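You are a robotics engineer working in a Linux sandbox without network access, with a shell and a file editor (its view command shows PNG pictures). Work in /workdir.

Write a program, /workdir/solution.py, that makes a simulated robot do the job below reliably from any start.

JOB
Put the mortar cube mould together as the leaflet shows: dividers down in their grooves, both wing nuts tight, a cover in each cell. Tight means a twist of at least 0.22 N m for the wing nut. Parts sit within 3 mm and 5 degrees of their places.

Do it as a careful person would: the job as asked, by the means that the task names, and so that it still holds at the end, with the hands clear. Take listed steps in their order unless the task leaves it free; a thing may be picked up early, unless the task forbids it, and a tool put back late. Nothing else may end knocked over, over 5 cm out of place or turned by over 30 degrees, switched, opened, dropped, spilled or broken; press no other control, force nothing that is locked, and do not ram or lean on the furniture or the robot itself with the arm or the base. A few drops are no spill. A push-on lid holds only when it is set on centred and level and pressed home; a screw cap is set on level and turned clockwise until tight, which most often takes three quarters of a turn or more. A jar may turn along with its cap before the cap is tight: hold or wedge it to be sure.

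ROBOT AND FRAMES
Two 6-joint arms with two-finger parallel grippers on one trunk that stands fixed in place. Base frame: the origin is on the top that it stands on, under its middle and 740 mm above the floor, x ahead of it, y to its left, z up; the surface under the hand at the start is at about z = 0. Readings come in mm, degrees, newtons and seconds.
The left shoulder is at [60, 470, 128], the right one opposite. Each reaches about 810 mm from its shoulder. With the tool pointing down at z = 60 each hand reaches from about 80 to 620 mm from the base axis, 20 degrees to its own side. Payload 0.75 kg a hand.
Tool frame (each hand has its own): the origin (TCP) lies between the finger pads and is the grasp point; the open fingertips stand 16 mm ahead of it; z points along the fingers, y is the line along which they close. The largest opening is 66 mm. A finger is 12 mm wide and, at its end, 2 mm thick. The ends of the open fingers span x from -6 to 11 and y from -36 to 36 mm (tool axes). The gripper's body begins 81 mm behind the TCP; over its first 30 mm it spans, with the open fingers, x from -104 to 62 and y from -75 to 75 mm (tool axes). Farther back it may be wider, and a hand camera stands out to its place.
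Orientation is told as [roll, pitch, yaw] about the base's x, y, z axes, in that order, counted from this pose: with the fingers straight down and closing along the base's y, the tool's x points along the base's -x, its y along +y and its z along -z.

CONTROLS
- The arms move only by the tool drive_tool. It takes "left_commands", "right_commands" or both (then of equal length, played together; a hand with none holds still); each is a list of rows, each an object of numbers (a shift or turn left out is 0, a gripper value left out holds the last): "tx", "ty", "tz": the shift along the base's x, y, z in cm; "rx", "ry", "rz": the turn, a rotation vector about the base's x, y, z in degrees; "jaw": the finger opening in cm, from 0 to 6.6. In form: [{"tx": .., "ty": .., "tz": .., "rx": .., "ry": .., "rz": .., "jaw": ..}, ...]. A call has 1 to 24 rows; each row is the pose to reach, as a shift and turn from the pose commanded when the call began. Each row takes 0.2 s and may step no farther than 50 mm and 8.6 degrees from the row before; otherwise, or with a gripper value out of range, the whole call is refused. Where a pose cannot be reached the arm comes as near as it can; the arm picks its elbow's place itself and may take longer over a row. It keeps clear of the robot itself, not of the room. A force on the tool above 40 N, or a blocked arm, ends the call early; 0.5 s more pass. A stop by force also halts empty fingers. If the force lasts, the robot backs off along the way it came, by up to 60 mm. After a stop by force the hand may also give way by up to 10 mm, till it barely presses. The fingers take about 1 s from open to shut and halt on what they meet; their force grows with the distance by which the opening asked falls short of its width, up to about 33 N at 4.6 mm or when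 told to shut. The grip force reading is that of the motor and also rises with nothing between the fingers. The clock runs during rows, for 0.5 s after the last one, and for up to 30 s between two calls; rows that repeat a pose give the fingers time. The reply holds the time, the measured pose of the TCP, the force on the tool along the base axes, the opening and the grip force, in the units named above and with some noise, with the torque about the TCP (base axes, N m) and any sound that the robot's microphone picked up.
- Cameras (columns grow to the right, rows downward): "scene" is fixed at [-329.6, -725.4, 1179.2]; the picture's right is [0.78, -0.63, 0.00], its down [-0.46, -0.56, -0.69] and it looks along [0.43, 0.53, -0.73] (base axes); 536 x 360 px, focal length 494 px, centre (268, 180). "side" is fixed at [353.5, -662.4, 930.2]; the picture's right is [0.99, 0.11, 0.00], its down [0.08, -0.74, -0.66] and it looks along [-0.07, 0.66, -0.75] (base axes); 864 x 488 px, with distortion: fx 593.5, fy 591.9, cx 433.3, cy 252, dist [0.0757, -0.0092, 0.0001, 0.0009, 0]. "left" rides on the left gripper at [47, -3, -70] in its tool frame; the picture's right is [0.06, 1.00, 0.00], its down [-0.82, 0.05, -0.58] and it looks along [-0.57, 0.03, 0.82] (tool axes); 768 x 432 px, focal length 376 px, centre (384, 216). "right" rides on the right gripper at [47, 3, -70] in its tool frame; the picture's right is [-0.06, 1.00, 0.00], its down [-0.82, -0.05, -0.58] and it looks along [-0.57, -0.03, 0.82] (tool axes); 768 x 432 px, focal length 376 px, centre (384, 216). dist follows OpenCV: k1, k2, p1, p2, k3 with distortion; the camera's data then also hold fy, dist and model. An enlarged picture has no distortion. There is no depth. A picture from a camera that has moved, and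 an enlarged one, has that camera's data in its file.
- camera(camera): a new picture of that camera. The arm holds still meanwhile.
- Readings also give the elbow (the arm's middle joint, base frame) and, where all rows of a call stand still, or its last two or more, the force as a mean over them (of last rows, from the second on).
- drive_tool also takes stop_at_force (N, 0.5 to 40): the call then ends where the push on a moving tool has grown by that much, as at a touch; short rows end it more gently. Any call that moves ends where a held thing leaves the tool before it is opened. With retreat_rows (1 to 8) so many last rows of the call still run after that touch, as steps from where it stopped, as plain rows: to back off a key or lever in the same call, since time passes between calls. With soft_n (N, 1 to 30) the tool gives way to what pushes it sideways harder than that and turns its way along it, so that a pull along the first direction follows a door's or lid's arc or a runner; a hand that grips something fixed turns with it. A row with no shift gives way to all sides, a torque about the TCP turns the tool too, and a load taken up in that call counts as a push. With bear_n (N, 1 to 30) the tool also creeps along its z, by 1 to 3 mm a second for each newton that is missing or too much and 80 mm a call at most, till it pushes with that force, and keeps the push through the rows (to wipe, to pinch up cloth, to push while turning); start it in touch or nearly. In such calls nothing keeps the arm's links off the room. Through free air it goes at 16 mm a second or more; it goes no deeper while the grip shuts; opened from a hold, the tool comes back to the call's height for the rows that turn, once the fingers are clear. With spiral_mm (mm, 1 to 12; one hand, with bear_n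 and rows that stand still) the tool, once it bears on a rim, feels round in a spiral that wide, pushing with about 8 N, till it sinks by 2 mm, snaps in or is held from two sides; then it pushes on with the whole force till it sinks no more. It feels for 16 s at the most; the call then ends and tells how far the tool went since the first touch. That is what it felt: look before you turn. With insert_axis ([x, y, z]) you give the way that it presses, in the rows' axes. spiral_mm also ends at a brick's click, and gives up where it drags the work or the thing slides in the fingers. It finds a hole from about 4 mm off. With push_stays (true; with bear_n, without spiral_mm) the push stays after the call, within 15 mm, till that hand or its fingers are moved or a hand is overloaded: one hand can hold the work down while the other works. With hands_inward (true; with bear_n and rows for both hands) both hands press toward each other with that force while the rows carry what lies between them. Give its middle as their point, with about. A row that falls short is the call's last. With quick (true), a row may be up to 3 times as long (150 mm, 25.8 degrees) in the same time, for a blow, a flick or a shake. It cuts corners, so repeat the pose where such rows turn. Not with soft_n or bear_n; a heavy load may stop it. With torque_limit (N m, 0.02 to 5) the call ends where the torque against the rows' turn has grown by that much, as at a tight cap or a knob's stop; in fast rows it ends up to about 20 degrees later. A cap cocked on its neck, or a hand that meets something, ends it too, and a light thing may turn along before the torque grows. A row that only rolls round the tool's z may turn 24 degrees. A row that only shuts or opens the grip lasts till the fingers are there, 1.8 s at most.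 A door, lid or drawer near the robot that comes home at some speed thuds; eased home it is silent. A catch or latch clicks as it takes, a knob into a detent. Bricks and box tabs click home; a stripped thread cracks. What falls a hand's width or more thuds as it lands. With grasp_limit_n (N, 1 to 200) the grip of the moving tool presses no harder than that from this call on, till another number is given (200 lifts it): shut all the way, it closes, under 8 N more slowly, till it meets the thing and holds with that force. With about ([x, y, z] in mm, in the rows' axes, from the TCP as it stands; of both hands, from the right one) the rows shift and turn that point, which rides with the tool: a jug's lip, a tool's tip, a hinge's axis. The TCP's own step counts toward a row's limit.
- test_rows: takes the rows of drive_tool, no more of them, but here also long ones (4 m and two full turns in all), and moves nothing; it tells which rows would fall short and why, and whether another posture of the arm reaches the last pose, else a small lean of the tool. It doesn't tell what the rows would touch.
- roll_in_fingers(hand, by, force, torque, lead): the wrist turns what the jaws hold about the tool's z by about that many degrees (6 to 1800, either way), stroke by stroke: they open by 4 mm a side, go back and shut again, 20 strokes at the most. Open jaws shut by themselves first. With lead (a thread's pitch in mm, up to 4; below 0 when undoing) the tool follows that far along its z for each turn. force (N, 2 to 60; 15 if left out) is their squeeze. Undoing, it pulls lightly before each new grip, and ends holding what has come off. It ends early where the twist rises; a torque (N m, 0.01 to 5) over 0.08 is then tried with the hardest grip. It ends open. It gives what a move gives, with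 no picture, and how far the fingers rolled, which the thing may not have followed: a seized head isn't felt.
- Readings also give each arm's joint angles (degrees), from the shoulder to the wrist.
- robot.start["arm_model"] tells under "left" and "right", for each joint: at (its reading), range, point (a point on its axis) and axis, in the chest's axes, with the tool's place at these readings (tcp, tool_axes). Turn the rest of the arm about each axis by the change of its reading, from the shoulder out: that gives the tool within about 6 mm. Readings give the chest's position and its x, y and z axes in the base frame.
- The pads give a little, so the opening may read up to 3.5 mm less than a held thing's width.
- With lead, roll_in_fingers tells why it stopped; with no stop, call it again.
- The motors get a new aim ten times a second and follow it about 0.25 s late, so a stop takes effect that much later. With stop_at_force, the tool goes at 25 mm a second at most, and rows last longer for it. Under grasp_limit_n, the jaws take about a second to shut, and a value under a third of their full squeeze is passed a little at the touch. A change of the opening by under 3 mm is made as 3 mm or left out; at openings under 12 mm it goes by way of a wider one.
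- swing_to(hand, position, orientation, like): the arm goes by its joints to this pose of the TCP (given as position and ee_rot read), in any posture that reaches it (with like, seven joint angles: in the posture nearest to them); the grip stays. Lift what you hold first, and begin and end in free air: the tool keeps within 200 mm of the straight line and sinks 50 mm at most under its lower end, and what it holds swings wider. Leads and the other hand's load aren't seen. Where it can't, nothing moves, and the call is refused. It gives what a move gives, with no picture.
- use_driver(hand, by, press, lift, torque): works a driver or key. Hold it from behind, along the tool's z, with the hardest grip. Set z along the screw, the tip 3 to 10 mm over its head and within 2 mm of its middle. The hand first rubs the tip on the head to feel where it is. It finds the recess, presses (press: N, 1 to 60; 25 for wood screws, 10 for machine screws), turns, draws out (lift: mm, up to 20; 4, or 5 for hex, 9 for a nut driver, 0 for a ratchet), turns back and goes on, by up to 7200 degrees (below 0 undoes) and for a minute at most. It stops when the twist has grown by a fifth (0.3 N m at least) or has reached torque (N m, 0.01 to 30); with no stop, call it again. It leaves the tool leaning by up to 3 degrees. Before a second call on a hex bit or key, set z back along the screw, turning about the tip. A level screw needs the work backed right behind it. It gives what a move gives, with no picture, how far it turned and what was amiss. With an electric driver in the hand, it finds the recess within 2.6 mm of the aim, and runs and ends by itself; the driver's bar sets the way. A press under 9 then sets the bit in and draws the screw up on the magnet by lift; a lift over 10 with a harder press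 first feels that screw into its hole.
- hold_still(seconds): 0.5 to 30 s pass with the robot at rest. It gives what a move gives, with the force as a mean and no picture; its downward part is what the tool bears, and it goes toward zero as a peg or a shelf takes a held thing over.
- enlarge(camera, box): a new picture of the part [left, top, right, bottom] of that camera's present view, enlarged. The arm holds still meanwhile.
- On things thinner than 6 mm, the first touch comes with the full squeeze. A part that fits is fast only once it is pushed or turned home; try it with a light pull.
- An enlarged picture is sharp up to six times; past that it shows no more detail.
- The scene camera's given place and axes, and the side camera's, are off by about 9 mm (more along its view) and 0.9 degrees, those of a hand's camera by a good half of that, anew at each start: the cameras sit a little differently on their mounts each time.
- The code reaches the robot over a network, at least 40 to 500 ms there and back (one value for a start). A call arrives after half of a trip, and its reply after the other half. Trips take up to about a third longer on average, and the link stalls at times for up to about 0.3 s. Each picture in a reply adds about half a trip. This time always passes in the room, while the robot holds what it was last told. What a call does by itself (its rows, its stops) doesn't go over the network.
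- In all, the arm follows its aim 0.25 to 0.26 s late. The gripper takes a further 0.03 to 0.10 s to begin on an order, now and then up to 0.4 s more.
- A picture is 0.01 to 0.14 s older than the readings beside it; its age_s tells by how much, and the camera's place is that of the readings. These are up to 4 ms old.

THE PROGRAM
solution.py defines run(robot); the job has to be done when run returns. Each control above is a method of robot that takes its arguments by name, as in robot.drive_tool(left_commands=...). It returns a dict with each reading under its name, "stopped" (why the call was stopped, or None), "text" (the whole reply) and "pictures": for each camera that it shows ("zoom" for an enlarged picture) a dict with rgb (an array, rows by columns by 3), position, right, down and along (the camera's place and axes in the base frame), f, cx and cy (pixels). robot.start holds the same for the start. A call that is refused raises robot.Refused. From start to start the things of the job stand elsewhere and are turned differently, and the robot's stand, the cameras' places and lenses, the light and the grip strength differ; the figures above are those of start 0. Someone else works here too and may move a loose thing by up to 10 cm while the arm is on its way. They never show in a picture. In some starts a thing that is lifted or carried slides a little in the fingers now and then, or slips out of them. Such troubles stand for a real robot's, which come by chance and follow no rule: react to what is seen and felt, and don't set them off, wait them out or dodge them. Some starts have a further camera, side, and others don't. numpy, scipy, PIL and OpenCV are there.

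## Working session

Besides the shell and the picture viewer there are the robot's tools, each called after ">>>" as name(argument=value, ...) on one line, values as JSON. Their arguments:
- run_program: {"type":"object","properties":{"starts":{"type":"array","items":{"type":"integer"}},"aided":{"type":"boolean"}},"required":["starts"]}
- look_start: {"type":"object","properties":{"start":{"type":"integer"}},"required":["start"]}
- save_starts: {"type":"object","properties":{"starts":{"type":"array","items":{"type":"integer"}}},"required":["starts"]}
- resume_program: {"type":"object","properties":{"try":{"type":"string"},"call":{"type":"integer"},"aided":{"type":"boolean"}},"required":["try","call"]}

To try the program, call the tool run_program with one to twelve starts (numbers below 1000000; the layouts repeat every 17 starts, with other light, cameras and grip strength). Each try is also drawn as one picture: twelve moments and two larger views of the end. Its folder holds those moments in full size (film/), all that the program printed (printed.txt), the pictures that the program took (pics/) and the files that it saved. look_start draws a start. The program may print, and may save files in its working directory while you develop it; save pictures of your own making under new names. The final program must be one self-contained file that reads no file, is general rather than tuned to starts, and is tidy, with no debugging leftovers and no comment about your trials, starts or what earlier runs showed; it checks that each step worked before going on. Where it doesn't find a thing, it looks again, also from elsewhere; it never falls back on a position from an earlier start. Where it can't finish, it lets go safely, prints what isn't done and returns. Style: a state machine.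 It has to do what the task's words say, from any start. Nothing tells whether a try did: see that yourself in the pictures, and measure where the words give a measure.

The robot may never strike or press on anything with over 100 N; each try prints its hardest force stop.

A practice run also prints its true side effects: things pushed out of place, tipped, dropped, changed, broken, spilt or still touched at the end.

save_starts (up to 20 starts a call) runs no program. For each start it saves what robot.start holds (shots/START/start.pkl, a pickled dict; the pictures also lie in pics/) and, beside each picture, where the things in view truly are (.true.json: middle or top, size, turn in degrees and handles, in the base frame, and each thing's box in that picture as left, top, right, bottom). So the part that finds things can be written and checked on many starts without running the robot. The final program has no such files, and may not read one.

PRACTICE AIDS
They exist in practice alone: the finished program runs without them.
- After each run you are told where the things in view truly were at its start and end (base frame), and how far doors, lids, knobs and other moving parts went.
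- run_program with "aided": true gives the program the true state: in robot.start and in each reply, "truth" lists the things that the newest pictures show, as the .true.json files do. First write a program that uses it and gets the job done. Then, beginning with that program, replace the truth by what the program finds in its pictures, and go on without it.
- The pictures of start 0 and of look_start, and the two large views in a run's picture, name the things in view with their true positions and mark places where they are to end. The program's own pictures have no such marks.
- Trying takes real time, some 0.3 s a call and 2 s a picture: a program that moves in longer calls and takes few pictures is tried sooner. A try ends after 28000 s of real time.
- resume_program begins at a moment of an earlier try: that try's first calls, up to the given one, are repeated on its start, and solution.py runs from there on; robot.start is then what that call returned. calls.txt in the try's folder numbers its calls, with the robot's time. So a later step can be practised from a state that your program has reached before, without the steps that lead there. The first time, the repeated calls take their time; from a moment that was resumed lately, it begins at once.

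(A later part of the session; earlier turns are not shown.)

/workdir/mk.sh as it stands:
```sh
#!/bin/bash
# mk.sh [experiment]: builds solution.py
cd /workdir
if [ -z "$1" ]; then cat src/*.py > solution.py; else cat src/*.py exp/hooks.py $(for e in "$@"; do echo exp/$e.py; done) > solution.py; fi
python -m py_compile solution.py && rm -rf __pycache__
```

```bash
cd /workdir && cat src/b_parts.py && cat exp/dbg.py && cat exp/hooks.py
```

```text
# ---------------------------------------------------------------- the kit and the gripper (mm, N)

PLATE_TOP, PIN_TOP, STUD_TOP = 14.0, 27.5, 97.0
STUD_X, PIN_X, PIN_Y = 126.0, 99.0, 32.0
GROOVES, CELLS = (-84.0, -28.0, 28.0, 84.0), (-56.0, 0.0, 56.0)
WALL_TOP = PLATE_TOP + 50
LUG_TOP = WALL_TOP + 6
SPACER_TOP = LUG_TOP + 20
RACK_FLOOR, RACK_SLOTS = 6.0, (-54.0, -18.0, 18.0, 54.0)
PLUG = 6.0
THREAD_TOP, PITCH = 96.7, 1.25


def plate_shape():
    s = Shape("plate", "grey", period=180)
    s.box((-144.6, -54.6, 0), (144.6, 54.6, PLATE_TOP))
    for a in (-1, 1):
        s.cone(a * STUD_X, 0, PLATE_TOP, 3.95, STUD_TOP - 2, 3.95)
        s.cone(a * STUD_X, 0, STUD_TOP - 2, 3.95, STUD_TOP, 3.1, seen=False)
        s.rim(a * STUD_X, 0, STUD_TOP, 3.1)
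        for y in (-PIN_Y, PIN_Y):
            s.cone(a * PIN_X, y, PLATE_TOP, 2.85, PIN_TOP - 3.5, 2.85)
            s.cone(a * PIN_X, y, PIN_TOP - 3.5, 2.85, PIN_TOP, 1.2)
            s.rim(a * PIN_X, y, PIN_TOP, 1.2)
            s.rim(a * PIN_X, y, PLATE_TOP, 2.85, hollow=True)
    return s.finish()


def wall_shape():
    """Its grooves are on its -y side."""
    s = Shape("wall", "grey", 3.8)
    half, thick, groove, floor = 108, 6.95, 3.6, -3.05
    face = [(-half, -thick)]
    for x in GROOVES:
        face += [(x - groove, -thick), (x - groove, floor), (x + groove, floor), (x + groove, -thick)]
    face += [(half, -thick)]
    s.outline([(x, y, 50) for x, y in face + [(half, thick), (-half, thick)]], Z, 50)
    s.block((-half, floor, 0), (half, thick, 50))
    for (x0, _), (x1, _) in zip(face[::4], face[1::4]):
        s.block((x0, -thick, 0), (x1, 0, 50))
    for x in (-PIN_X, PIN_X):
        s.rim(x, 0, 50, 3.5, bore=True)
    return s.finish()


def divider_shape():
    s = Shape("divider", "brass", 1.0, 180)
    s.box((-2.85, -28.35, 0), (2.85, 28.35, 50))
    return s.finish()


def collar_shape():
    s = Shape("collar", "blue", 1.5, 180)
    (x0, y0), (x1, y1), top, lug = (85.6, 29.5), (89.45, 33.4), 19.8, 5.8
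    s.outline([(-x1, -y1, top), (x1, -y1, top), (x1, y1, top), (-x1, y1, top)], Z, top)
    s.outline([(-x0, -y0, top), (-x0, y0, top), (x0, y0, top), (x0, -y0, top)], Z, top)
    for a in (-1, 1):
        s.block((-x1, a * y0, 0), (x1, a * y1, top))
        s.block((a * x0, -y1, 0), (a * x1, y1, top))
        s.box((a * x1, -a * 18, 0), (a * 141, a * 18, lug), skip=(3,))
        s.rim(a * STUD_X, 0, lug, 4.8, bore=True)
        s.edge((a * x1, -18, lug), (a * x1, 18, lug), Z, a * X, hollow=True)
    return s.finish()


def spacer_shape():
    s = Shape("spacer", "dark", 0.2, 0)
    s.cone(0, 0, 0, 11, 20, 11)
    for z, up in ((0, -1), (20, 1)):
        s.rim(0, 0, z, 11, up)
        s.rim(0, 0, z, 4.4, up, bore=True)
    return s.finish()


def nut_shape():
    """Its wings stand out along x."""
    s = Shape("wing nut", "grey", 0.3, 180)
    s.cone(0, 0, 0, 9.05, 12.35, 9.05)
    for z, up in ((0, -1), (12.35, 1)):
        s.rim(0, 0, z, 9.05, up)
        s.rim(0, 0, z, 4.25, up, bore=True)
    for a in (-1, 1):
        wing = np.array([(a * x, -a * 2.1, z) for x, z in
                         ((8.85, 3), (15.1, 5.75), (21.85, 14.5), (21.8, 24), (14.1, 24), (7.5, 12.35))])
        s.outline(wing, -a * Y, 4.2, skip=(5,))
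        s.solids.append(Solid(np.vstack([wing, wing * [1, -1, 1]])))
    return s.finish()


def cover_shape():
    s = Shape("cover", "orange", 0.4, 90)
    s.box((-23.3, -23.3, 0), (23.3, 23.3, PLUG))
    s.box((-26.7, -26.7, PLUG), (26.7, 26.7, 9.7))
    s.cone(0, 0, 9.7, 8.5, 21, 8.5)
    s.cone(0, 0, 24, 10.2, 38, 10.2)
    s.cone(0, 0, 21, 8.5, 40, 9.5, seen=False)
    s.rim(0, 0, 9.7, 8.5, hollow=True)
    s.rim(0, 0, 39.3, 9.5)
    return s.finish()


def rack_shape():
    s = Shape("rack", "wood", period=180)
    s.box((-70, -34.9, 0), (70, 34.9, 5.5))
    ends = [-70] + [x + a * 4 for x in RACK_SLOTS for a in (-1, 1)] + [70]
    for x0, x1 in zip(ends[::2], ends[1::2]):
        s.box((x0, -34.9, 5.5), (x1, 34.9, 15.5), back=False)
    return s.finish()


def finger_shape(side):
    """In the tool's axes, with its pad at y = 0."""
    s = Shape("finger", "dark")
    front, back, heel, tip, knuckle = np.array(
        [(9, 0, 16), (-0.7, 0, 16), (-23.2, 6.1, -45), (9.1, 1.9, 16), (18.4, 21.5, -30)]) * [1, side, 1]
    s.edge(front, back, -side * Y, Z)
    s.edge(back, heel, -side * Y, -X)
    s.edge(tip, tip + 0.8 * (knuckle - tip), X, side * Y + 0.3 * Z)
    rest = np.array([(-0.7, 1.9, 16), (-23.2, 28, -45), (18, 2, -45), (18, 28, -45)]) * [1, side, 1]
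    s.solids.append(Solid(np.vstack([front, back, heel, tip, knuckle, rest])))
    s.block((-23, side * 5, -78), (23, side * 43, -37))
    return s.finish()


def palm_shape():
    s = Shape("palm", "dark")
    s.block((-26, -76, -115), (31, 76, -74))
    s.block((-35, -62, -110), (-26, 62, -72))
    s.block((-106, -24, -150), (-26, 24, -82))
    s.block((31, -16, -92), (63, 16, -58))
    s.block((-36, -40, -235), (36, 40, -115))
    return s.finish(13)


def leaflet_shape():
    """Its foot runs along y, and it leans back along x."""
    s = Shape("leaflet", "white")
    up, half = np.array([152, 0, 262.5]), 213.3 * Y
    s.outline([half, -half, up - half, up + half], unit(np.cross(up, Y)), 2, back=False)
    for share in np.arange(0, 1, 0.05):
        low, high = share * up, (share + 0.05) * up
        s.solids.append(Solid([p + side * half for p in (low, high, low + 4 * X, high + 4 * X) for side in (-1, 1)]))
    s.solids.append(Solid([p + side * half for p in (4 * X, 190 * X, 40 * Z + 190 * X, 40 * Z + 25 * X) for side in (-1, 1)]))
    return s.finish(40)


def stand_shape():
    """The robot's post, which leans back, and the feet of its arms."""
    s = Shape("stand", "dark")
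    s.cone(0, 0, 0, 55, 100, 45, seen=False)
    s.solids.append(Solid(np.vstack([corners((x - 30, -30, z), (x + 30, 30, z)) for x, z in ((-10, 100), (-220, 850))])))
    for y in (-470, 470):
        s.cone(60, y, 0, 110, 15, 110, seen=False)
        s.cone(60, y, 0, 65, 170, 65, seen=False)
    return s.finish(200)


def limb_shape(length):
    s = Shape("limb", "dark")
    s.block((-45, -45, -40), (45, 45, length + 45))
    return s.finish(200)


def block_shape(low, high):
    s = Shape("block", "dark")
    s.block(low, high)
    return s.finish(500)


PLATE, WALL, DIVIDER, COLLAR = plate_shape(), wall_shape(), divider_shape(), collar_shape()
SPACER, NUT, COVER, RACK = spacer_shape(), nut_shape(), cover_shape(), rack_shape()
FINGERS, PALM, LIMB = {side: finger_shape(side) for side in (-1, 1)}, palm_shape(), limb_shape(303)
LEAFLET, STAND = leaflet_shape(), stand_shape()
KIT = {PLATE: 1, COLLAR: 1, COVER: 3, RACK: 1, WALL: 2, NUT: 2, SPACER: 2, DIVIDER: 4}
REVERSIBLE = (WALL, DIVIDER, SPACER)
UPRIGHT = np.eye(4)


def lying(shape, tilts, rolls):
    """Poses of a part that touches the table, rolled about its own z and then tilted about x by these angles."""
    turns = [spin(X, tilt) @ spin(Z, roll) for tilt in tilts for roll in rolls]
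    return [frame((0, -R[1] @ shape.middle, -np.min(shape.points @ R[2])), R) for R in turns]


QUARTERS = (0, 90, 180, 270)
# How a part may be found at first, how else it can come to rest, and from which leans it falls upright.
LAID_OUT = {shape: [UPRIGHT] for shape in KIT} | {NUT: [UPRIGHT] + lying(NUT, [90], [0])}
FALLEN = {WALL: lying(WALL, [90], QUARTERS), DIVIDER: lying(DIVIDER, [90], QUARTERS),
          SPACER: lying(SPACER, [90], range(0, 360, 30)),
          COVER: lying(COVER, [120], QUARTERS) + lying(COVER, [180], [0]),
          NUT: lying(NUT, [90], (15, 165, 195, 345)) + lying(NUT, [119], (0, 180))}
LEANING = {COVER: lying(COVER, (20, 40), QUARTERS), NUT: lying(NUT, (20, 33), (0, 180))}


def rests_of(shape):
    return LAID_OUT[shape] + FALLEN.get(shape, [])


def unlike(shape, poses):
    """Those of the poses that don't merely repeat another by the shape's symmetry."""
    return [T for T in poses if (np.degrees(np.arctan2(*T[2, :2].round(6) + 0.0)) + 0.1) % 360 < max(shape.period, 1)]


def tumbles_of(shape):
    """A coarse grid of all the ways in which a part may lie across other things."""
    poses = [UPRIGHT]
    for tilt in np.arange(22.5, 91 if shape in REVERSIBLE else 181, 22.5):
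        poses += lying(shape, [tilt], np.linspace(0, 360, 4 * round(4 * np.sin(np.radians(tilt))) or 1, endpoint=False))
    return [T for T in unlike(shape, poses) if np.max(carry(T, shape.points)[:, 2]) < 140]


def settled(shape, T):
    """The pose that a part takes when it is let go at T on the table, and the rest that it is then in."""
    rest = max(rests_of(shape), key=lambda rest: rest[2, :3] @ T[2, :3])
    return flat(*carry(T, shape.middle)[:2], yaw_of(T @ inv(rest))) @ rest, rest
import sys, traceback, os
LOGF=open('log.txt','w',buffering=1); NOW=dict(t=0,n=0,truth=None,fit=None,state='x')
def log(*a): print('%4d %6.1f'%(NOW['n'],NOW['t']),*a,file=LOGF)
_print=print
def print(*a,**k):
    if 'file' in k: return _print(*a,**k)
    log('**',*a)
    e=sys.exc_info()[1]
    if e is not None and not isinstance(e,Trouble): log(traceback.format_exc()); _print('EXC',repr(e)[:80])
    NOW['said']=NOW.get('said',0)+(not str(a[0]).startswith('a '))
    if not str(a[0]).startswith('a ') and 'dropped' not in a[0] and (NOW['said']<6 or str(a[0])[:3] in('The','Not')): _print('%d'%NOW['t'],str(a[0])[:60])
def v(x,n=1): return '['+' '.join('%.*f'%(n,a) for a in np.ravel(x))+']'
class Spy:
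    def __init__(s,r): s.r=r; s.Refused=r.Refused; s.start=r.start
    def __getattr__(s,name):
        def f(**k):
            NOW['n']+=1
            r=getattr(s.r,name)(**k); NOW['t']=r.get('time_s',NOW['t'])
            if r.get('truth'): NOW['truth']=r['truth']
            if r['stopped']: log('STOP',name,r['stopped'])
            if name=='test_rows' and 'short' in r['text']: log('   test',r['text'][:200])
            extra=[l for l in r['text'].split('\n') if not re.match(r'(left_|right_|chest|time_s|left joints|right joints)',l)]
            extra=[l for l in extra if not l.startswith('stop')]
            if name in('drive_tool','hold_still') and extra: log('   text',extra)
            return r
        return f
_fit=Fit.__init__
def fit_init(self,*a,**k):
    _fit(self,*a,**k); NOW['fit']=self; NOW['fits']=NOW.get('fits',0)+1
Fit.__init__=fit_init
def true_of(part):
    c=carry(part.T,part.shape.middle); L=[t for t in NOW['truth'] or () if KIND.get(t['name']) is part.shape]
    if not L: return ''
    t=min(L,key=lambda t:norm(c-t['centre'])); return 'truth %s yaw %s tilt %s (me %s %.0f)'%(t['centre'],t.get('yaw'),t.get('tilt'),v(c,0),yaw_of(part.T))
_look=Bench.look
def look(self,arm,part=None,doubt=None,scene=False):
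    h=arm.T; was=part.pose.T if part else None; NOW['fits']=0; lost={p:p.lost for p in self.kit}; t0=time.process_time()
    os.makedirs('looks',exist_ok=True); NOW['small']=True; dump((self,arm,part,doubt,scene,NOW['state']),None,'looks/%04d.pkl'%NOW['n']); NOW['small']=False; n0=NOW['n']
    view=_look(self,arm,part,doubt,scene); f=NOW['fit']; fits=NOW['fits']; pickle.dump(NOW['truth'],open('looks/%04d.tru'%n0,'wb'))
    views=[view]+[x for x in {id(e.view):e.view for e in f.edges}.values() if x is not view]; f=Fit(views,[],1); NOW['fits']=fits
    snap(NOW['state'],f,views)
    s='  look#%d x%d %s hand %s sup %s %.1fs'%(COUNT[0],NOW['fits'],arm.name[0],v(step_between(h,arm.T)),v(f.support(),2),time.process_time()-t0)
    if part: s+=' | %s %s sup %s gap %.1f %s'%(part.shape.name,v(step_between(was,part.pose.T)),v([*f.support([part]),f.weakest([part])],2),arm.gap,true_of(part))
    log(s)
    for p in self.kit:
        if p.lost!=lost[p]: log('   LOST' if p.lost else '   BACK',p.shape.name,v(p.T[:3,3],0),v(f.support(self.group(p)),2))
    return view
Bench.look=look
_disc=Bench.discover
def discover(self,view,far=False,**k):
    m=self.missing(); t0=time.process_time(); _disc(self,view,far,**k)
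    if m:
        log('  discover %.1fs'%(time.process_time()-t0),[(p.shape.name,v(p.T[:3,3],0)) for p in m if not p.lost],'missing',[p.shape.name for p in self.missing()],v(self.leaflet.T[:2,3],0) if far and self.leaflet else '')
        if far: view.bodies=[p for p in self.kit if not p.lost]; snap('far',Fit([view],[],1),[view])
Bench.discover=discover
_al=Bench.align_scene
def align(self,views,free):
    T=self.overhead.T; _al(self,views,free); log('  scene',v(step_between(T,self.overhead.T),2),v(NOW['fit'].support(),2))
Bench.align_scene=align
_plan=Job.plan
def plan(self,*a):
    t0=time.process_time(); _plan(self,*a); m=self.move
    log('  plan %s %s at %s -> %s %s tilt %.0f/%.0f q3 %.0f/%.0f cost %.1f early %d %.1fs'%(m.part.shape.name,m.arm.name,v(m.part.T[:3,3],0),'seat' if m.seat.on else 'SPOT',v(m.place[:3,3],0),angle(m.taking()[:3,2],-Z),angle(m.setting(0)[:3,2],-Z),m.arm.joints(m.taking())[2],m.arm.joints(m.setting(0))[2],m.cost,m.early,time.process_time()-t0))
Job.plan=plan
_lower=Job.lower
def lower(self,aside):
    log('  entry',v(step_between(self.move.place,self.move.part.T))); r=_lower(self,aside); log('  lower',r,v(step_between(self.move.place,self.move.part.T)),'F',v(self.move.arm.force)); return r
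Job.lower=lower
_slide=Arm.slide
def slide(self,T,*a,**k):
    q0,g=self.q,self.joints(T); _slide(self,T,*a,**k)
    if NOW['state']=='insert': log('     slide',v(-self.miss(T)[0]),'dq',v(g-q0,2),'err',v(self.q-g,2),'F',v(self.force,0),'' if k.get('free',True) else 'push')
Arm.slide=slide
_takes=Seat.takes
def takes(self,part):
    T=part.T; r=_takes(self,part); log('  takes',r,min((step_between(P,T) for P in self.places()),key=lambda o:abs(o[5])).round(1)); return r
Seat.takes=takes
_roll=Wrench.roll
def roll(self,end):
    q=self.arm.q[5]; r=_roll(self,end); log('  roll %s tilt %.0f %.0f->%.0f of %.0f twist %.2f turned %.0f'%(self.arm.name[0],angle(self.axis,-Z),q,self.arm.q[5],end,self.arm.twist,self.turned),r); return r
Wrench.roll=roll
GLOBALS={id(x):k for k,x in list(globals().items()) if isinstance(x,Shape) or k=='UPRIGHT'}
class Pk(pickle.Pickler):
    def persistent_id(s,o):
        if isinstance(o,Spy): return 'robot'
        if NOW.get('small') and isinstance(o,np.ndarray) and o.size>100000: return ('img',o.shape)
        return GLOBALS.get(id(o))
class Up(pickle.Unpickler):
    def persistent_load(s,k): return NOW['robot'] if k=='robot' else globals()[k]
    def find_class(s,m,n): return globals()[n] if n in globals() and 'numpy' not in m else super().find_class(m,n)
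import types
def dump(job,name,path=None):
    mod=sys.modules.setdefault(Job.__module__,types.ModuleType(Job.__module__))
    for k,x in list(globals().items()):
        if isinstance(x,type) and x.__module__==Job.__module__ and getattr(mod,k,None) is not x: setattr(mod,k,x)
    Pk(open(path or 'job_%04d_%s.pkl'%(NOW['n'],name),'wb')).dump(job)
def wrap_state(name):
    old=getattr(Job,name)
    def f(self):
        NOW['state']=name
        if name in('choose','carry','insert') and not(name=='choose' and self.open_seats and self.open_seats[0].shape is COVER and not self.tight and NOW['n']%4):
            try: dump(self,name)
            except Exception as e: log('dump failed',repr(e))
        if name!='choose': log(name.upper())
        if UNTIL and UNTIL(self): return State.DONE
        return old(self)
    setattr(Job,name,f)
UNTIL=RESUME=None
for s_ in State:
    if s_ is not State.DONE: wrap_state(s_.name.lower())
_follow=Arm.follow
def follow(self,path,*a,**k):
    q=self.q
    try: _follow(self,path,*a,**k)
    except Trouble:
        log('   from',v(q),'to',v(path[-1]),'rows',len(path),'row4',v(path[min(3,len(path)-1)]),'now',v(self.q),'F',v(self.force)); raise
Arm.follow=follow
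def run(robot):
    NOW['robot']=robot=Spy(robot)
    try:
        if not RESUME: return Job(robot).run()
        job=Up(open(RESUME,'rb')).load(); name=RESUME[:-4].split('_')[-1]; NOW['n']=int(RESUME.split('_')[-2])
        job.survey=lambda: (job.__dict__.pop('survey'),State[name.upper()])[1]
        job.run()
    except Exception: log(traceback.format_exc()); raise
_route=Bench.route
def route(self,arm,goal,jaw=None):
    q=arm.q
    try: _route(self,arm,goal,jaw)
    finally:
        if np.abs(arm.q-goal).max()>2.5: log('   route from',v(q),'goal',v(goal),'now',v(arm.q),'F',v(arm.force))
Bench.route=route
_rum=Bench.rummage
def rummage(self,view,part,place,*a):
    t0=time.process_time(); _rum(self,view,part,place,*a); log('  rummage',part.shape.name,v(place,0),'none' if part.lost else '%s up %s yaw %.0f free %s'%(v(part.middle,0),v(part.T[2,:3],2),yaw_of(part.T),part.pose.sigma.all()),'%.0fs'%(time.process_time()-t0),true_of(part))
Bench.rummage=rummage
import pickle, time
np.set_printoptions(precision=2,suppress=True,linewidth=200)
KIND={'mould plate':PLATE,'mould wall':WALL,'divider':DIVIDER,'filling collar':COLLAR,'spacer':SPACER,'wing nut':NUT,'cell cover':COVER,'slotted block':RACK}
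def draw(fit,view,k=1):
    im=(255*(view.rgb/255.)**0.75).astype(np.uint8); im=cv2.resize(im,None,fx=k,fy=k,interpolation=cv2.INTER_CUBIC)
    for e in fit.edges:
        if e.view is view:
            p=view.project(carry(e.body.T,e.local))[0]
            for (u,v),m in zip(p,e.matches()): cv2.circle(im,(int((u+.5)*k*16-8),int((v+.5)*k*16-8)),14,(0,255,0) if m>.4 else (255,0,0),-1,cv2.LINE_AA,4)
    return im
def true_T(t):
    x,y,z=t['centre']
    if t['name']=='wing nut' and t['tilt']>45: return flat(x,y,t['yaw'],z)@frame(R=turn(X*90))@frame((0,0,-12))
    return flat(x,y,t['yaw'],t['foot_top_z'][0])
#HOOKS
COUNT=[0]; LOG=[]; CAMS={}
def snap(tag,fit,views=None):
    for v in views or {id(e.view):e.view for e in fit.edges}.values():
        COUNT[0]+=1; cv2.imwrite('%03d_%s.jpg'%(COUNT[0],tag),draw(fit,v)[...,::-1])
def raw(robot,cam,tag,box=None):
    r=robot.enlarge(camera=cam,box=[float(b) for b in box]) if box is not None else robot.camera(camera=cam)
    p=list(r['pictures'].values())[0]; COUNT[0]+=1; cv2.imwrite('%03d_%s.jpg'%(COUNT[0],tag),(255*(p['rgb'][...,::-1]/255.)**.75).astype(np.uint8)); return p
def peek(robot,P,tag,k=6,cam='side'):
    c=CAMS.get(cam) or CAMS.setdefault(cam,robot.camera(camera=cam)['pictures'][cam]); d=np.array(P)-c['position']; z=d@c['along']; h,w=c['rgb'].shape[:2]
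    u=np.clip(c['cx']+c['f']*(d@c['right'])/z,w/k/2,w-w/k/2); v=np.clip(c['cy']+c['f']*(d@c['down'])/z,h/k/2,h-h/k/2)
    return raw(robot,cam,tag,[u-w/k/2,v-h/k/2,u+w/k/2,v+h/k/2])
def from_truth(b,robot):
    for t in robot.start['truth']:
        if t['name'] in KIND:
            s=KIND[t['name']]; b.parts.append(Part(s,true_T(t),flatly(.5,.5),np.eye(4)))
    D=b.all(DIVIDER)
    if not b.all(RACK) and len(D)==4:
        c=np.mean([d.T[:3,3] for d in D],0); b.parts.append(Part(RACK,flat(c[0],c[1],yaw_of(D[0].T)),flatly(.5,.5)))
    b.fixtures+=[Body(LEAFLET,flat(540,100,0)),Body(block_shape((150,-1000,0),(560,-322,60)),np.eye(4)),Body(block_shape((-120,max(590,max(carry(p.T,p.shape.points)[:,1].max() for p in b.parts)+15),0),(900,900,900)),np.eye(4))]
def calibrate(b,arms=None):
    plate=b.all(PLATE)[0].T[:3,3]
    for arm in arms or b.arms:
        f=b.find_camera(arm); print(arm.name,'mount',step_between(arm.mount.prior,arm.mount.T),arm.mount.doubt,np.array(f.support()))
        side=np.array([330,380,0.]) if arm.side>0 else np.array([350,-200,0.])
        for point,roll,dist,tilt in ((side,0,330,0),((plate+side)/2,-50,330,0),(plate,0,300,0),(plate,70,280,20),(side,140,280,0),(plate,-70,260,20),(side,-130,260,0)):
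            T=b.gaze(arm,point,roll,dist,tilt)
            if arm.room(arm.joints(T))<0: print('skip'); continue
            b.travel(arm,T); t=time.time(); before=arm.T; f=b.look(arm,rounds=4)
            print(arm.name,'miss',step_between(T,before),'fix',step_between(before,arm.T),np.array(f.support()),'%.1fs'%(time.time()-t))
        b.park(arm)
SHAPES={s.name:s for s in KIND.values()}
def state(b):
    return dict(arms=[(a.calibration.errors,a.calibration.spread,a.calibration.sightings,a.mount.T,a.aim,a.jaw) for a in b.arms],over=b.overhead.T,
      parts=[(p.shape.name,p.T,p.rest,p.fitted) for p in b.parts])
def restore(b,s):
    for a,(e,sp,si,m,aim,jaw) in zip(b.arms,s['arms']):
        a.calibration.errors,a.calibration.spread,a.calibration.sightings=e,sp,si; a.mount.T=m; a.aim=aim; a.jaw=jaw; a.hand.T=a.T
    b.overhead.T=s['over']
    for n,T,rest,fitted in s['parts']:
        b.parts.append(Part(SHAPES[n],T,flatly(.5,.5),rest)); b.parts[-1].fitted=fitted
    pl=b.all(PLATE)[0]
    for p in b.parts:
        if p.fitted: p.put(p.T,(.3,.3),pl.pose)
def keep(view):
    LOG.append(dict(pic=dict(rgb=view.rgb,f=view.f,cx=view.centre[0]+.5,cy=view.centre[1]+.5),T=view.T,bodies=[(x.shape.name,x.T) for x in view.bodies],screens=[(x.shape.name,x.T) for x in view.screens]))
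```

```bash
cd /workdir && cat src/g_plan.py | sed -n 1,80p; cat tools/lg.sh tools/sum.py; ./mk.sh dbg
```

```text
# ---------------------------------------------------------------- how to take a part and where to put it

PAD = np.array([4.0, 0, 8])


class Grip:
    """A way to hold a part: the hand's pose in the part's frame, and the width between the pads.

    The open hand may come with a lean, which the part takes on as the fingers shut.
    """

    def __init__(self, point, closing, along, width, slack, back=0.0, cost=0.0, lean=0.0):
        R = np.c_[np.cross(closing, along), closing, along]
        self.T, self.coming = (frame(point, R @ spin(X, a)) @ frame(-PAD - back * Z) for a in (0, lean))
        self.width, self.opening, self.cost = width, min(width + slack, FULL_OPENING), cost


def grips_of(shape):
    def family(point, closing, width, slack, tilt, along=-Z, cost=0.0, leans=(), **more):
        """Grips that close either way along a line, with the hand tilted about it by up to so many degrees."""
        ways = [(slack, 0, cost), (8, 0, cost + 1.5)] + [(slack, lean, cost + 1.5) for lean in leans]
        grips = [Grip(point, side * closing, spin(closing, a) @ along, width, play, cost=price, lean=lean, **more)
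                 for side in (1, -1) for a in range(-tilt, tilt + 1, 10) for play, lean, price in ways]
        return [g for g in grips if Body(PALM, g.T).distance(Body(shape, UPRIGHT)) > 0]

    def around(*more, **named):
        return [g for closing in spin(Z, range(0, 180, 30)) @ X for g in family(more[0], closing, *more[1:], **named)]

    def across_height(point, width, slack, alongs, cost=2, **more):
        return [g for along in alongs for g in family(point, Z, width, slack, 40, along, cost, **more)]

    if shape is WALL:
        return family((0, 0, 34), Y, 14, 16, 50, leans=(-10, 10)) + [
            g for x in (0, -35, 35, -70, 70) for g in across_height((x, 0, 25), 50, 16, (Y, -Y), cost=2 + (x / 20) ** 2)]
    if shape is DIVIDER:
        return (family((0, 0, 28), X, 6, 13, 60) + family((0, 0, 39), X, 6, 13, 50, cost=1.5)
                + family((0, 0, 30), Y, 57, 9, 130, cost=2) + family((0, 0, 41), Y, 57, 9, 40, cost=2.5)
                + across_height((0, 0, 25), 50, 14, (X, -X)))
    if shape is COLLAR:
        return [g for side in (-1, 1) for g in family((0, side * 31.45, 12), Y, 4, 16, 50)]
    if shape is SPACER:
        return around((0, 0, 12), 22, 16, 120)
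    if shape is COVER:
        return (around((0, 0, 31), 20, 18, 90)
                + [g for closing in (X, Y) for g in family((0, 0, 8), closing, 53, 12, 180, cost=3)]
                + [g for side in (X, Y, -X, -Y) for g in across_height(19.5 * side + 4.85 * Z, 9.7, 12, [-side], cost=4)])
    return family((0, 0, 19), X, 44, 14, 150, back=2.5) + across_height((0, 0, 6.5), 13, 14, (Y, -Y), back=4, leans=(-29, 29))


GRIPS = {shape: grips_of(shape) for shape in (WALL, DIVIDER, COLLAR, SPACER, COVER, NUT)}


class Seat:
    """Where a part is to go: its poses that count as right, and how far below its entry it rests.

    From the height guided on down, the part slides home by itself; the fingers may let it go early where they
    would be in the way, and must where they would make it bind. A seat between parts shifts with their play.
    """

    def __init__(self, shape, poses, depth, guided=0.0, on=None, between=()):
        self.shape, self.poses, self.depth, self.guided = shape, np.array(poses), depth, guided
        self.on, self.between = on, between
        self.early = (24 if shape is COLLAR else 0, max(guided - 4, 0)) if on else (0, Planner.RISE)

    def places(self):
        play = sum(part.pose.T[:3, 3] * [1, 1, 0] / len(self.between) for part in self.between)
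        return self.on.T @ shifted(self.poses, play) if self.on else self.poses

    def takes(self, part):
        """Count the part as fitted if it stands here, and tell whether it does."""
        T = inv(self.on.T) @ part.T
        pose = min(self.poses, key=lambda pose: abs(wrap(yaw_of(T) - yaw_of(pose))))
        off = step_between(*(each @ frame(self.shape.middle) for each in (pose, T)))
        twist = abs(off[5]) if self.shape not in (SPACER, NUT) else 0
        right = not part.lost and norm(off[:2]) < 3 and abs(off[2]) < 2.5 and norm(off[3:5]) < 4.5 and twist < 5
        part.seat = self if right else None
        if right:
            part.put(self.on.T @ flat(*carry(T, self.shape.middle)[:2], yaw_of(T), pose[2, 3]), flatly(0.3, 0.3), self.on)
        return right
#!/bin/bash
# lg.sh run pattern lines: the log from the first match on, without small talk
awk -v p="$2" '$0~p{f=1} f' /workdir/runs/$1*/log.txt | grep -v "takes\|  slide\|route from\|RECOVER\|  roll\|   from " | sed 's/  */ /g; s/hand \[[^]]*\] //' | cut -c1-${4:-140} | head -$3
import sys,glob,re
for d in sorted(glob.glob('/workdir/runs/%s*'%sys.argv[1])):
    L=open(d+'/log.txt').read().split('\n'); print('==',d.split('/')[-1],int(d.split('start')[-1])%17,L[-2][:90])
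    c=0; lows=[]
    for l in L[:-2]:
        if '** a ' in l: c+=1
        elif re.search(r'\*\*|LOST|heard|Traceback|-> SPOT|lower False|discover.*\[\(.*\] missing \[\] $',l): print('  [%d]'%c,re.sub(r'\s+',' ',l.replace('; the commanded pose is now the measured one','').replace('the readings are from after the stop',''))[:150])
```

>>> run_program(starts=[219,210])

```text
start 219: the program ran to its end; ended at 2046 s after 974 calls; force stops 0; side effects: none; picture: runs/063_start219/film.png
truly, at the start (base frame, mm): mould plate middle [359.0, 66.0, 49.0], turned -88.0 degrees; mould wall middle [486.0, 204.0, 25.0], turned -80.0 degrees; mould wall middle [453.0, -59.0, 25.0], turned 91.0 degrees; divider middle [324.0, 372.0, 31.0], turned -61.0 degrees; divider middle [342.0, 341.0, 31.0], turned -61.0 degrees; divider middle [360.0, 309.0, 31.0], turned -61.0 degrees; divider middle [377.0, 278.0, 31.0], turned -61.0 degrees; filling collar middle [353.0, -240.0, 10.0], turned 5.0 degrees; spacer middle [226.0, -30.0, 10.0], turned 153.0 degrees; spacer middle [502.0, -125.0, 10.0], turned -53.0 degrees; cell cover middle [276.0, 460.0, 20.0], turned 66.0 degrees; cell cover middle [221.0, 364.0, 20.0], turned -179.0 degrees; cell cover middle [408.0, 498.0, 20.0], turned 98.0 degrees; wing nut middle [131.0, -122.0, 9.0], turned -145.0 degrees; wing nut middle [196.0, -117.0, 9.0], turned -138.0 degrees; pier brick middle [438.0, -409.0, 17.0], turned 93.0 degrees
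truly, at the end (base frame, mm): mould plate middle [360.0, 66.0, 49.0], turned -88.0 degrees; mould wall middle [327.0, 65.0, 39.0], turned 92.0 degrees; mould wall middle [392.0, 67.0, 39.0], turned -88.0 degrees; divider middle [340.0, 354.0, 19.0], turned 63.0 degrees; divider middle [356.0, 149.0, 39.0], turned -88.0 degrees; divider middle [361.0, 38.0, 39.0], turned -89.0 degrees; divider middle [359.0, 94.0, 39.0], turned -89.0 degrees; filling collar middle [353.0, -240.0, 10.0], turned 5.0 degrees; spacer middle [226.0, -30.0, 10.0], turned 153.0 degrees; spacer middle [502.0, -125.0, 10.0], turned -53.0 degrees; cell cover middle [276.0, 460.0, 20.0], turned 66.0 degrees; cell cover middle [221.0, 364.0, 20.0], turned -179.0 degrees; cell cover middle [408.0, 498.0, 20.0], turned 98.0 degrees; wing nut middle [131.0, -122.0, 9.0], turned -145.0 degrees; wing nut middle [196.0, -117.0, 9.0], turned -138.0 degrees; keystone middle [474.0, -830.0, 36.0], turned -95.0 degrees
594 carry: the left hand was stopped: stopped in row 9 (left han
883 choose: no way is found to take a divider to its place
1171 choose: no way is found to take a divider to its place
1459 choose: no way is found to take a divider to its place
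1749 choose: no way is found to take a divider to its place
2046 Not done: divider, collar, spacer, spacer, wing nut, wing nu

start 210: the program ran to its end; ended at 1690 s after 1047 calls; force stops 0; side effects: none; picture: runs/063_start210/film.png
truly, at the start (base frame, mm): mould plate middle [333.0, 138.0, 49.0], turned -82.0 degrees; mould wall middle [435.0, 120.0, 25.0], turned -93.0 degrees; mould wall middle [499.0, 3.0, 25.0], turned 100.0 degrees; divider middle [307.0, 457.0, 31.0], turned -89.0 degrees; divider middle [308.0, 421.0, 31.0], turned -89.0 degrees; divider middle [309.0, 385.0, 31.0], turned -89.0 degrees; divider middle [309.0, 349.0, 31.0], turned -89.0 degrees; filling collar middle [366.0, -220.0, 10.0], turned -165.0 degrees; spacer middle [127.0, 29.0, 10.0], turned -107.0 degrees; spacer middle [400.0, -81.0, 10.0], turned -84.0 degrees; cell cover middle [314.0, 528.0, 20.0], turned 18.0 degrees; cell cover middle [524.0, 395.0, 20.0], turned 111.0 degrees; cell cover middle [110.0, 251.0, 20.0], turned 159.0 degrees; wing nut middle [212.0, 80.0, 9.0], turned -55.0 degrees; wing nut middle [272.0, -60.0, 9.0], turned 21.0 degrees; pier brick middle [438.0, -359.0, 17.0], turned 93.0 degrees
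truly, at the end (base frame, mm): mould plate middle [333.0, 138.0, 49.0], turned -82.0 degrees; mould wall middle [365.0, 142.0, 39.0], turned -82.0 degrees; mould wall middle [301.0, 133.0, 39.0], turned 98.0 degrees; divider middle [344.0, 54.0, 39.0], turned 98.0 degrees; divider middle [321.0, 220.0, 39.0], turned -82.0 degrees; divider middle [337.0, 110.0, 39.0], turned -82.0 degrees; divider middle [329.0, 165.0, 39.0], turned 98.0 degrees; filling collar middle [333.0, 138.0, 74.0], turned -82.0 degrees; spacer middle [316.0, 262.0, 80.0], turned -127.0 degrees; spacer middle [351.0, 13.0, 80.0], turned -91.0 degrees; cell cover middle [326.0, 192.0, 78.0], turned 98.0 degrees; cell cover middle [333.0, 137.0, 78.0], turned 8.0 degrees; cell cover middle [342.0, 81.0, 78.0], turned -82.0 degrees; wing nut middle [315.0, 262.0, 102.0], turned 60.0 degrees; wing nut middle [350.0, 13.0, 102.0], turned -14.0 degrees; keystone middle [474.0, -780.0, 36.0], turned -95.0 degrees
1690 The mould is together.
```

```bash
cd /workdir && python tools/sum.py 063_start219 | head -30; tools/lg.sh 063_start219 "5[0-9][0-9]\\.[0-9] GRASP" 60 200 | tail -50
```

```text
== 063_start219 15  974 2046.1 ** Not done: divider, collar, spacer, spacer, wing nut, wing nut, cover, cover
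  [0]  76 143.5 LOST wall [491 -18 0] [0.07 522.51]
  [0]  91 180.5 discover 1.3s [('wall', '[426 4 0]'), ('spacer', '[478 -61 0]')] missing [] 
  [1]  138 252.8 plan wall right at [427 3 0] -> SPOT [190 110 0] tilt 20/20 q3 67/74 cost 7.0 early 0 0.8s
  [1]  151 277.2 plan wall right at [429 6 31] -> SPOT [190 110 0] tilt 21/20 q3 66/74 cost 6.2 early 0 0.8s
  [1]  174 323.2 LOST wing nut [115 -80 9] [0.23 96.17]
  [1]  179 333.1 LOST spacer [478 -60 0] [0.21 153.94]
  [5]  372 594.5 ** carry: the left hand was stopped: stopped in row 9 (left hand): the held thing left the tool
  [5]  494 883.2 ** choose: no way is found to take a divider to its place
  [5]  614 1171.4 ** choose: no way is found to take a divider to its place
  [5]  733 1459.9 ** choose: no way is found to take a divider to its place
  [5]  853 1749.5 ** choose: no way is found to take a divider to its place
 342 550.0 look#110 x1 l sup [0.85 5334.75] 0.8s | divider [0.8 -0.2 -0.6 -0.3 -1.0 -0.7] sup [0.76 328.57 0.73] gap 5.3 
 345 553.7 look#112 x1 l sup [0.85 4998.23] 0.8s | divider [-1.8 1.0 1.1 -2.0 1.7 -0.6] sup [0.76 265.23 0.74] gap 5.3 
 348 556.9 look#114 x1 l sup [0.86 4760.50] 0.8s | divider [0.4 0.9 0.2 -2.4 1.1 -1.6] sup [0.79 246.05 0.78] gap 5.3 
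 348 556.9 lower True [1.6 1.3 13.6 1.1 -0.9 0.6] F [15.7 -11.8 -1.3]
 348 556.9 RELEASE
 356 571.6 CHECK
 358 571.6 look#116 x1 l sup [0.86 6026.01] 0.9s | divider [0.1 0.5 -0.5 -0.1 -0.5 0.1] sup [0.77 248.19 0.71] gap 19.4 
 358 571.6 ** a divider is in place
 360 571.6 plan divider left at [283 433 5] -> seat [334 42 14] tilt 20/20 q3 122/63 cost 4.6 early 12 0.1s
 360 571.6 REACH
 363 578.3 look#118 x3 l sup [0.87 4770.94] 1.7s | divider [0.3 -0.1 0.0 -0.1 -0.2 -0.3] sup [0.66 354.29 0.59] gap 19.4 
 363 578.3 discover 0.3s [] missing ['divider'] 
 363 578.3 GRASP
 368 589.4 CARRY
 370 589.4 look#120 x3 l sup [0.86 4156.94] 1.6s | divider [0.6 0.6 -0.2 -1.3 0.8 -0.6] sup [0.70 343.81 0.60] gap 5.3 
 371 589.4 plan divider left at [281 433 30] -> seat [334 42 14] tilt 21/19 q3 119/61 cost 3.8 early 15 0.0s
 372 594.5 STOP drive_tool stopped in row 9 (left hand): the held thing left the tool; the commanded pose is now the measured one
 372 594.5 ** carry: the left hand was stopped: stopped in row 9 (left hand): the held thing left the tool; the commanded pose is now the measured one
 375 598.1 SEEK
 378 601.1 look#121 x1 l sup [0.88 2232.82] 0.3s
 379 601.1 rummage divider [311 406 107] none 7s 
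 379 601.1 discover 0.9s [] missing ['divider'] 
 382 614.5 look#122 x1 l sup [0.81 2503.64] 0.3s
 383 614.5 rummage divider [311 406 107] none 8s 
 383 614.5 discover 0.8s [] missing ['divider'] 
 387 632.3 look#123 x1 l sup [0.87 2618.28] 0.3s
 388 632.3 rummage divider [311 406 107] none 7s 
 388 632.3 discover 0.9s [] missing ['divider'] 
 399 645.5 discover 0.9s [] missing ['divider'] [519 135]
 404 658.4 look#125 x1 r sup [0.91 1689.33] 0.3s
 404 658.4 discover 0.9s [] missing ['divider'] 
 409 673.5 look#126 x1 l sup [0.88 4355.88] 0.4s
 409 673.5 discover 0.7s [] missing ['divider'] 
 414 686.9 look#127 x1 l sup [0.88 2717.01] 0.4s
 414 686.9 discover 0.8s [] missing ['divider'] 
 419 701.1 look#128 x1 l sup [0.86 3754.86] 0.4s
 419 701.1 discover 0.9s [] missing ['divider'] 
 422 705.9 look#129 x1 l sup [0.87 1898.02] 0.4s
 422 705.9 discover 0.9s [] missing ['divider'] 
 425 710.6 look#130 x1 l sup [0.85 2711.51] 0.3s
 425 710.6 discover 0.9s [] missing ['divider'] 
 428 715.5 look#131 x1 l sup [0.87 2158.04] 0.3s
 428 715.5 discover 0.9s [] missing ['divider'] 
 434 731.9 look#132 x1 r sup [0.86 2591.37] 0.3s
 434 731.9 discover 0.7s [] missing ['divider'] 
 437 736.3 look#133 x1 r sup [0.84 3214.27] 0.3s
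 437 736.3 discover 0.8s [] missing ['divider'] 
 440 742.6 look#134 x1 r sup [0.81 2479.06] 0.4s
 440 742.6 discover 0.8s [] missing ['divider'] 
 446 760.4 look#135 x1 l sup [0.92 2441.15] 0.4sawk: warning: escape sequence `\.' treated as plain `.'
```

View /workdir/runs/063_start219/film.png

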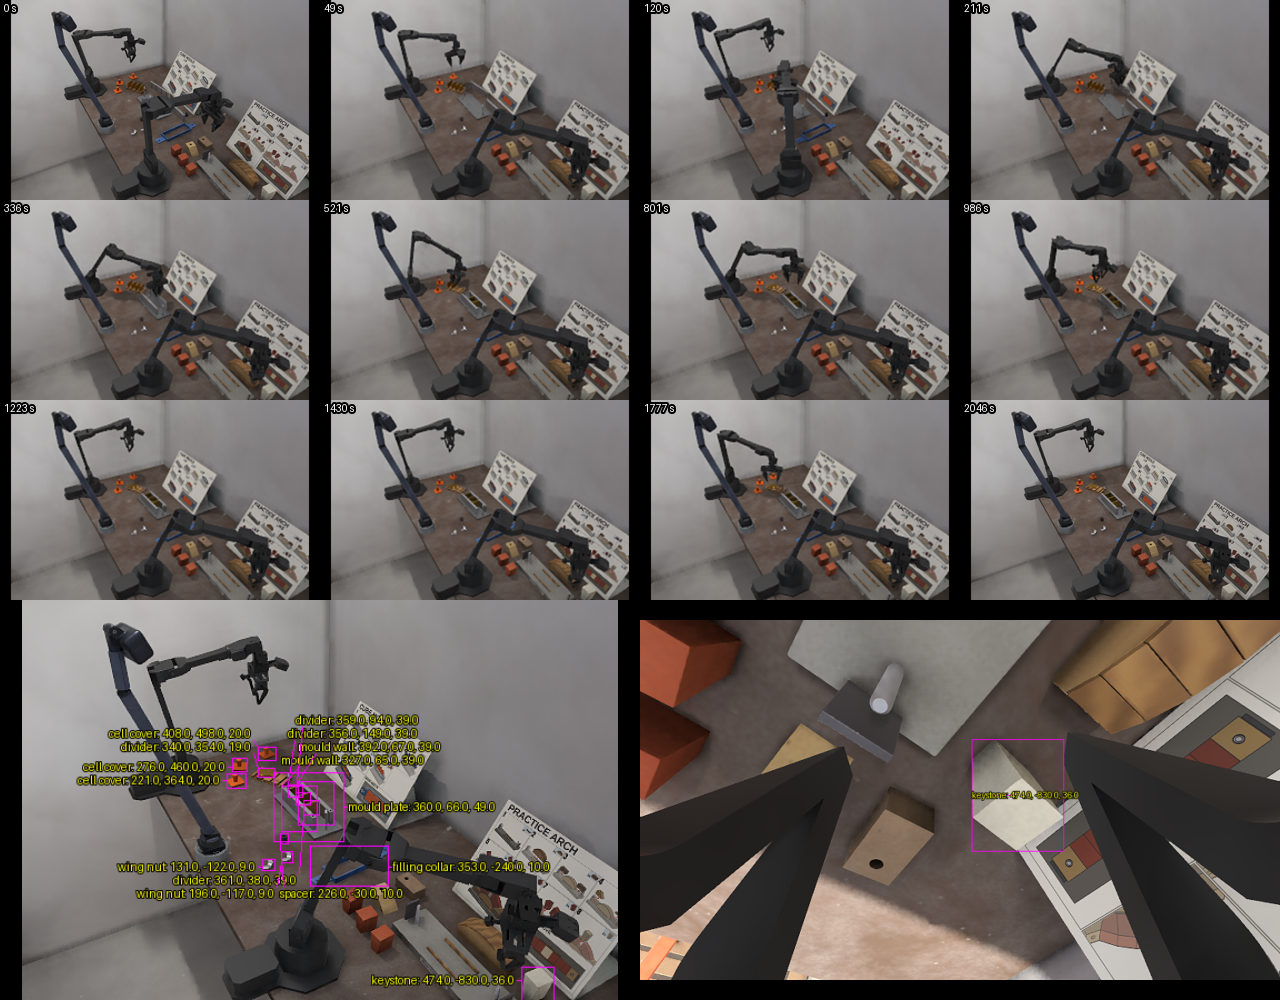

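```bash
cd /workdir && cat src/g_plan.py | sed -n 80,260p
```

```text
        return right


def leaflet_steps(plate, walls):
    """The seats on the plate, step by step."""
    def seats(shape, places, z, top, guided, step, between=()):
        return [Seat(shape, [flat(x, 0, yaw, z) for yaw in range(0, 360, step)], top - z, guided, plate.pose, between)
                for x in places]

    studs = (STUD_X, -STUD_X)
    return [[Seat(WALL, [flat(0, y, yaw, PLATE_TOP)], PIN_TOP - PLATE_TOP, 5, plate.pose)
             for y, yaw in ((PIN_Y, 0), (-PIN_Y, 180))],
            seats(DIVIDER, GROOVES, PLATE_TOP, WALL_TOP, 28, 180, walls),
            seats(COLLAR, [0], WALL_TOP, STUD_TOP, 30.5, 180),
            seats(SPACER, studs, LUG_TOP, STUD_TOP, 16, 15),
            seats(NUT, studs, THREAD_TOP, THREAD_TOP + 2, 2.5, 15),
            seats(COVER, CELLS, WALL_TOP - PLUG, WALL_TOP + 20, 3.5, 90, walls)]


class Move:
    """One carry: the arm and the grip that take a part to one of a seat's poses.

    The hand takes it so many mm higher (rise) and lets it go so many mm higher (early) for the fingers to have room.
    """

    def __init__(self, cost, part, arm, grip, seat, number, rise, early):
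        self.cost, self.part, self.arm, self.grip = cost, part, arm, grip
        self.seat, self.number, self.rise, self.early = seat, number, rise, early

    @property
    def place(self):
        return self.seat.places()[self.number]

    @property
    def off(self):
        """Where the part is, from its place along the base's axes."""
        return self.part.T[:3, 3] - self.place[:3, 3]

    @property
    def foot(self):
        """How high the corners of the part's foot are over its place."""
        points = self.part.shape.points
        return carry(inv(self.place) @ self.part.T, points[points[:, 2] < 0.1])[:, 2]

    @property
    def hold(self):
        """The hand's pose in the part's frame."""
        return inv(self.part.T) @ self.arm.hand.T

    def taking(self, back=0.0):
        return shifted(self.part.T @ self.grip.coming @ frame(-Z * back), Z * self.rise)

    def setting(self, height, aside=(0, 0)):
        """The hand's pose that has the part so high over its place."""
        return shifted(self.place, np.r_[aside, height]) @ (self.hold if self.arm.held else self.grip.T)

    def in_reach(self, bench):
        taking = self.arm.held or bench.reaches(self.arm, [self.taking(APPROACH), self.taking()])
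        return taking and bench.reaches(self.arm, [self.setting(self.seat.depth + 12), self.setting(self.early)])


class Planner:
    """Chooses how a part gets to a seat with the most room, if need be by way of free spots on the table.

    Its costs are arrays by arm, pose and grip, and infinite for what cannot be done.
    """

    RELAY, RISE = 4.0, 10.5

    def __init__(self, bench, part, carry=None):
        """With carry, the Move that has the part in hand, it goes on from the hold that the hand has."""
        self.bench, self.part, self.terrain = bench, part, bench.terrain(but=part)
        self.grips = list(GRIPS[part.shape])
        if carry:
            self.grips.append(copy.copy(carry.grip))
            self.grips[-1].T, self.grips[-1].cost = carry.hold, np.inf
        self.openings, self.costs = np.array([(g.opening, g.cost) for g in self.grips]).T
        self.holds, self.comings = np.array([(g.T, g.coming) for g in self.grips]).swapaxes(0, 1)
        if carry:
            self.start, self.rises = np.full((2, 1, len(self.grips)), np.inf), np.zeros((1, len(self.grips)))
            self.start[bench.arms.index(carry.arm), 0, -1] = 0
        else:
            self.start, self.rises = self.taking(part.T[None])

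    def batches(self, poses, holds, wanted):
        """For each opening: the numbers of the poses and grips that leave the hand steep enough, and its poses there."""
        steep = (poses[:, 2] @ holds[:, :, 2].T < -0.45) & wanted
        for opening in set(self.openings):
            pose, grip = np.nonzero(steep & (self.openings == opening))
            if len(pose):
                yield opening, pose, grip, poses[pose] @ holds[grip]

    def strain(self, hands, opening):
        """The cost, by arm and column, of the open hand being at the poses in all these rows."""
        hands = np.array(hands)
        costs = np.array([arm.strain(arm.joints(hands), self.part.shape.weight).max(0) for arm in self.bench.arms])
        for hand in hands:
            chosen = np.isfinite(costs).any(0)
            fingers, palm = self.terrain.hand_room(hand[chosen], opening)
            cramped = ((3 / fingers.clip(1)) ** 2 + (12 / palm.clip(1)) ** 2) / len(hands)
            costs[:, chosen] += np.where((fingers < 1) | (palm < 4), np.inf, cramped)
        return costs + (np.degrees(np.arccos(-hands[0, :, 2, 2].clip(-1, 1))) / 35) ** 2

    def taking(self, poses):
        """The costs of taking the part from these poses, and how far the hand is raised for it."""
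        costs, rises = np.full((2, len(poses), len(self.grips)), np.inf), np.zeros((len(poses), len(self.grips)))
        for opening, pose, grip, hands in self.batches(poses, self.comings, np.isfinite(self.costs)):
            rise = self.terrain.rise(hands, opening)
            pose, grip, hands, rise = (column[rise < self.RISE] for column in (pose, grip, hands, rise))
            hands, rises[pose, grip] = shifted(hands, np.outer(rise, Z)), np.maximum(rise - 1, 0)
            passed = [hands @ frame(-Z * back) for back in (0, 20, APPROACH)] + [shifted(hands, Z * LIFT)]
            costs[:, pose, grip] = self.strain(passed, opening) + (rise / 5) ** 2
        return self.costs + costs, rises

    def early(self, seat, hands, opening):
        rise = self.terrain.rise(hands, opening)
        return np.clip(rise + 3 * (rise > 0), *seat.early)

    def setting(self, seat, wanted=True):
        costs = np.full((2, len(seat.poses), len(self.grips)), np.inf)
        for opening, pose, grip, hands in self.batches(seat.places(), self.holds, wanted):
            early = self.early(seat, hands, opening)
            low, high = shifted(hands, np.outer(early, Z)), shifted(hands, Z * (seat.depth + 8))
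            fall = (early - seat.early[0]) / (12 if seat.on else 1)
            costs[:, pose, grip] = self.strain([low, high, low @ frame(-Z * 30)], opening) + fall
        return costs

    def spots(self, rests):
        """A seat made of these rests at places on the table that are well clear of everything."""
        shape = self.part.shape
        x, y = np.mgrid[190:470:20, -230:340:20].reshape(2, -1)
        points, skin = np.c_[x, y, 0 * x], np.vstack([shape.points, shape.skin[::3]])
        points = points[np.all([norm((points - arm.shoulder)[:, :2], axis=1) > 290 for arm in self.bench.arms], 0)]
        poses = frame(points)[:, None] @ frame(R=spin(Z, np.arange(0, 360, 30)))

        def free(poses, rest):
            return self.terrain.room(poses, carry(rest, skin) * [1, 1, 0])[0] >= 12

        ring = np.vstack([r * spin(Z, np.arange(0, 360, 15)) @ X + Z * r / 2 for r in (25, 50, 80, 110)])
        openness = sum(self.terrain.room(frame(points), piece)[0] for piece in np.split(ring, 16))
        worth, chosen = np.where(free(poses, UPRIGHT).any(1), openness - norm(points - [280, 0, 0], axis=1) / 5, -np.inf), []
        for _ in range(4):
            best = np.argmax(worth)
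            if np.isfinite(worth[best]):
                chosen += [T @ rest for rest in rests for T in poses[best][free(poses[best], rest)]]
            worth[norm(points - points[best], axis=1) < 90] = -np.inf
        return Seat(shape, chosen, 6 + shape.radius / 4)

    def options(self, seats, rests):
        """Seats that the part may go to next, with the costs from there on; rests are those allowed on the way."""
        options = [(seat, self.setting(seat, bool(rests) or np.isfinite(self.start).any(0))) for seat in seats]
        if rests and len((spots := self.spots(rests)).poses):
            by_spot = setting = self.setting(spots)
            if seats:
                retaking = self.taking(np.array([settled(spots.shape, T)[0] for T in spots.poses]))[0]
                onward = np.min([costs.min(1, keepdims=True) for _, costs in options], 0)
                for _ in range(3):
                    by_spot = setting + self.RELAY + (retaking + onward).min((0, 2))[:, None]
                    onward = np.minimum(onward, by_spot.min(1, keepdims=True))
            options.append((spots, by_spot))
        return options

    def moves(self, seats, rests):
        """The cheapest few Moves toward these seats; with no seats, just to the table."""
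        moves = []
        for seat, costs in self.options(seats, rests):
            costs = costs + self.start
            for index in np.argsort(costs, None)[:40]:
                arm, number, grip = np.unravel_index(index, costs.shape)
                if np.isfinite(costs.flat[index]):
                    early = self.early(seat, seat.places()[[number]] @ self.holds[grip], self.openings[grip])[0]
                    moves.append(Move(costs.flat[index], self.part, self.bench.arms[arm], self.grips[grip], seat, number,
                                      self.rises[0, grip], early))
        return moves
```

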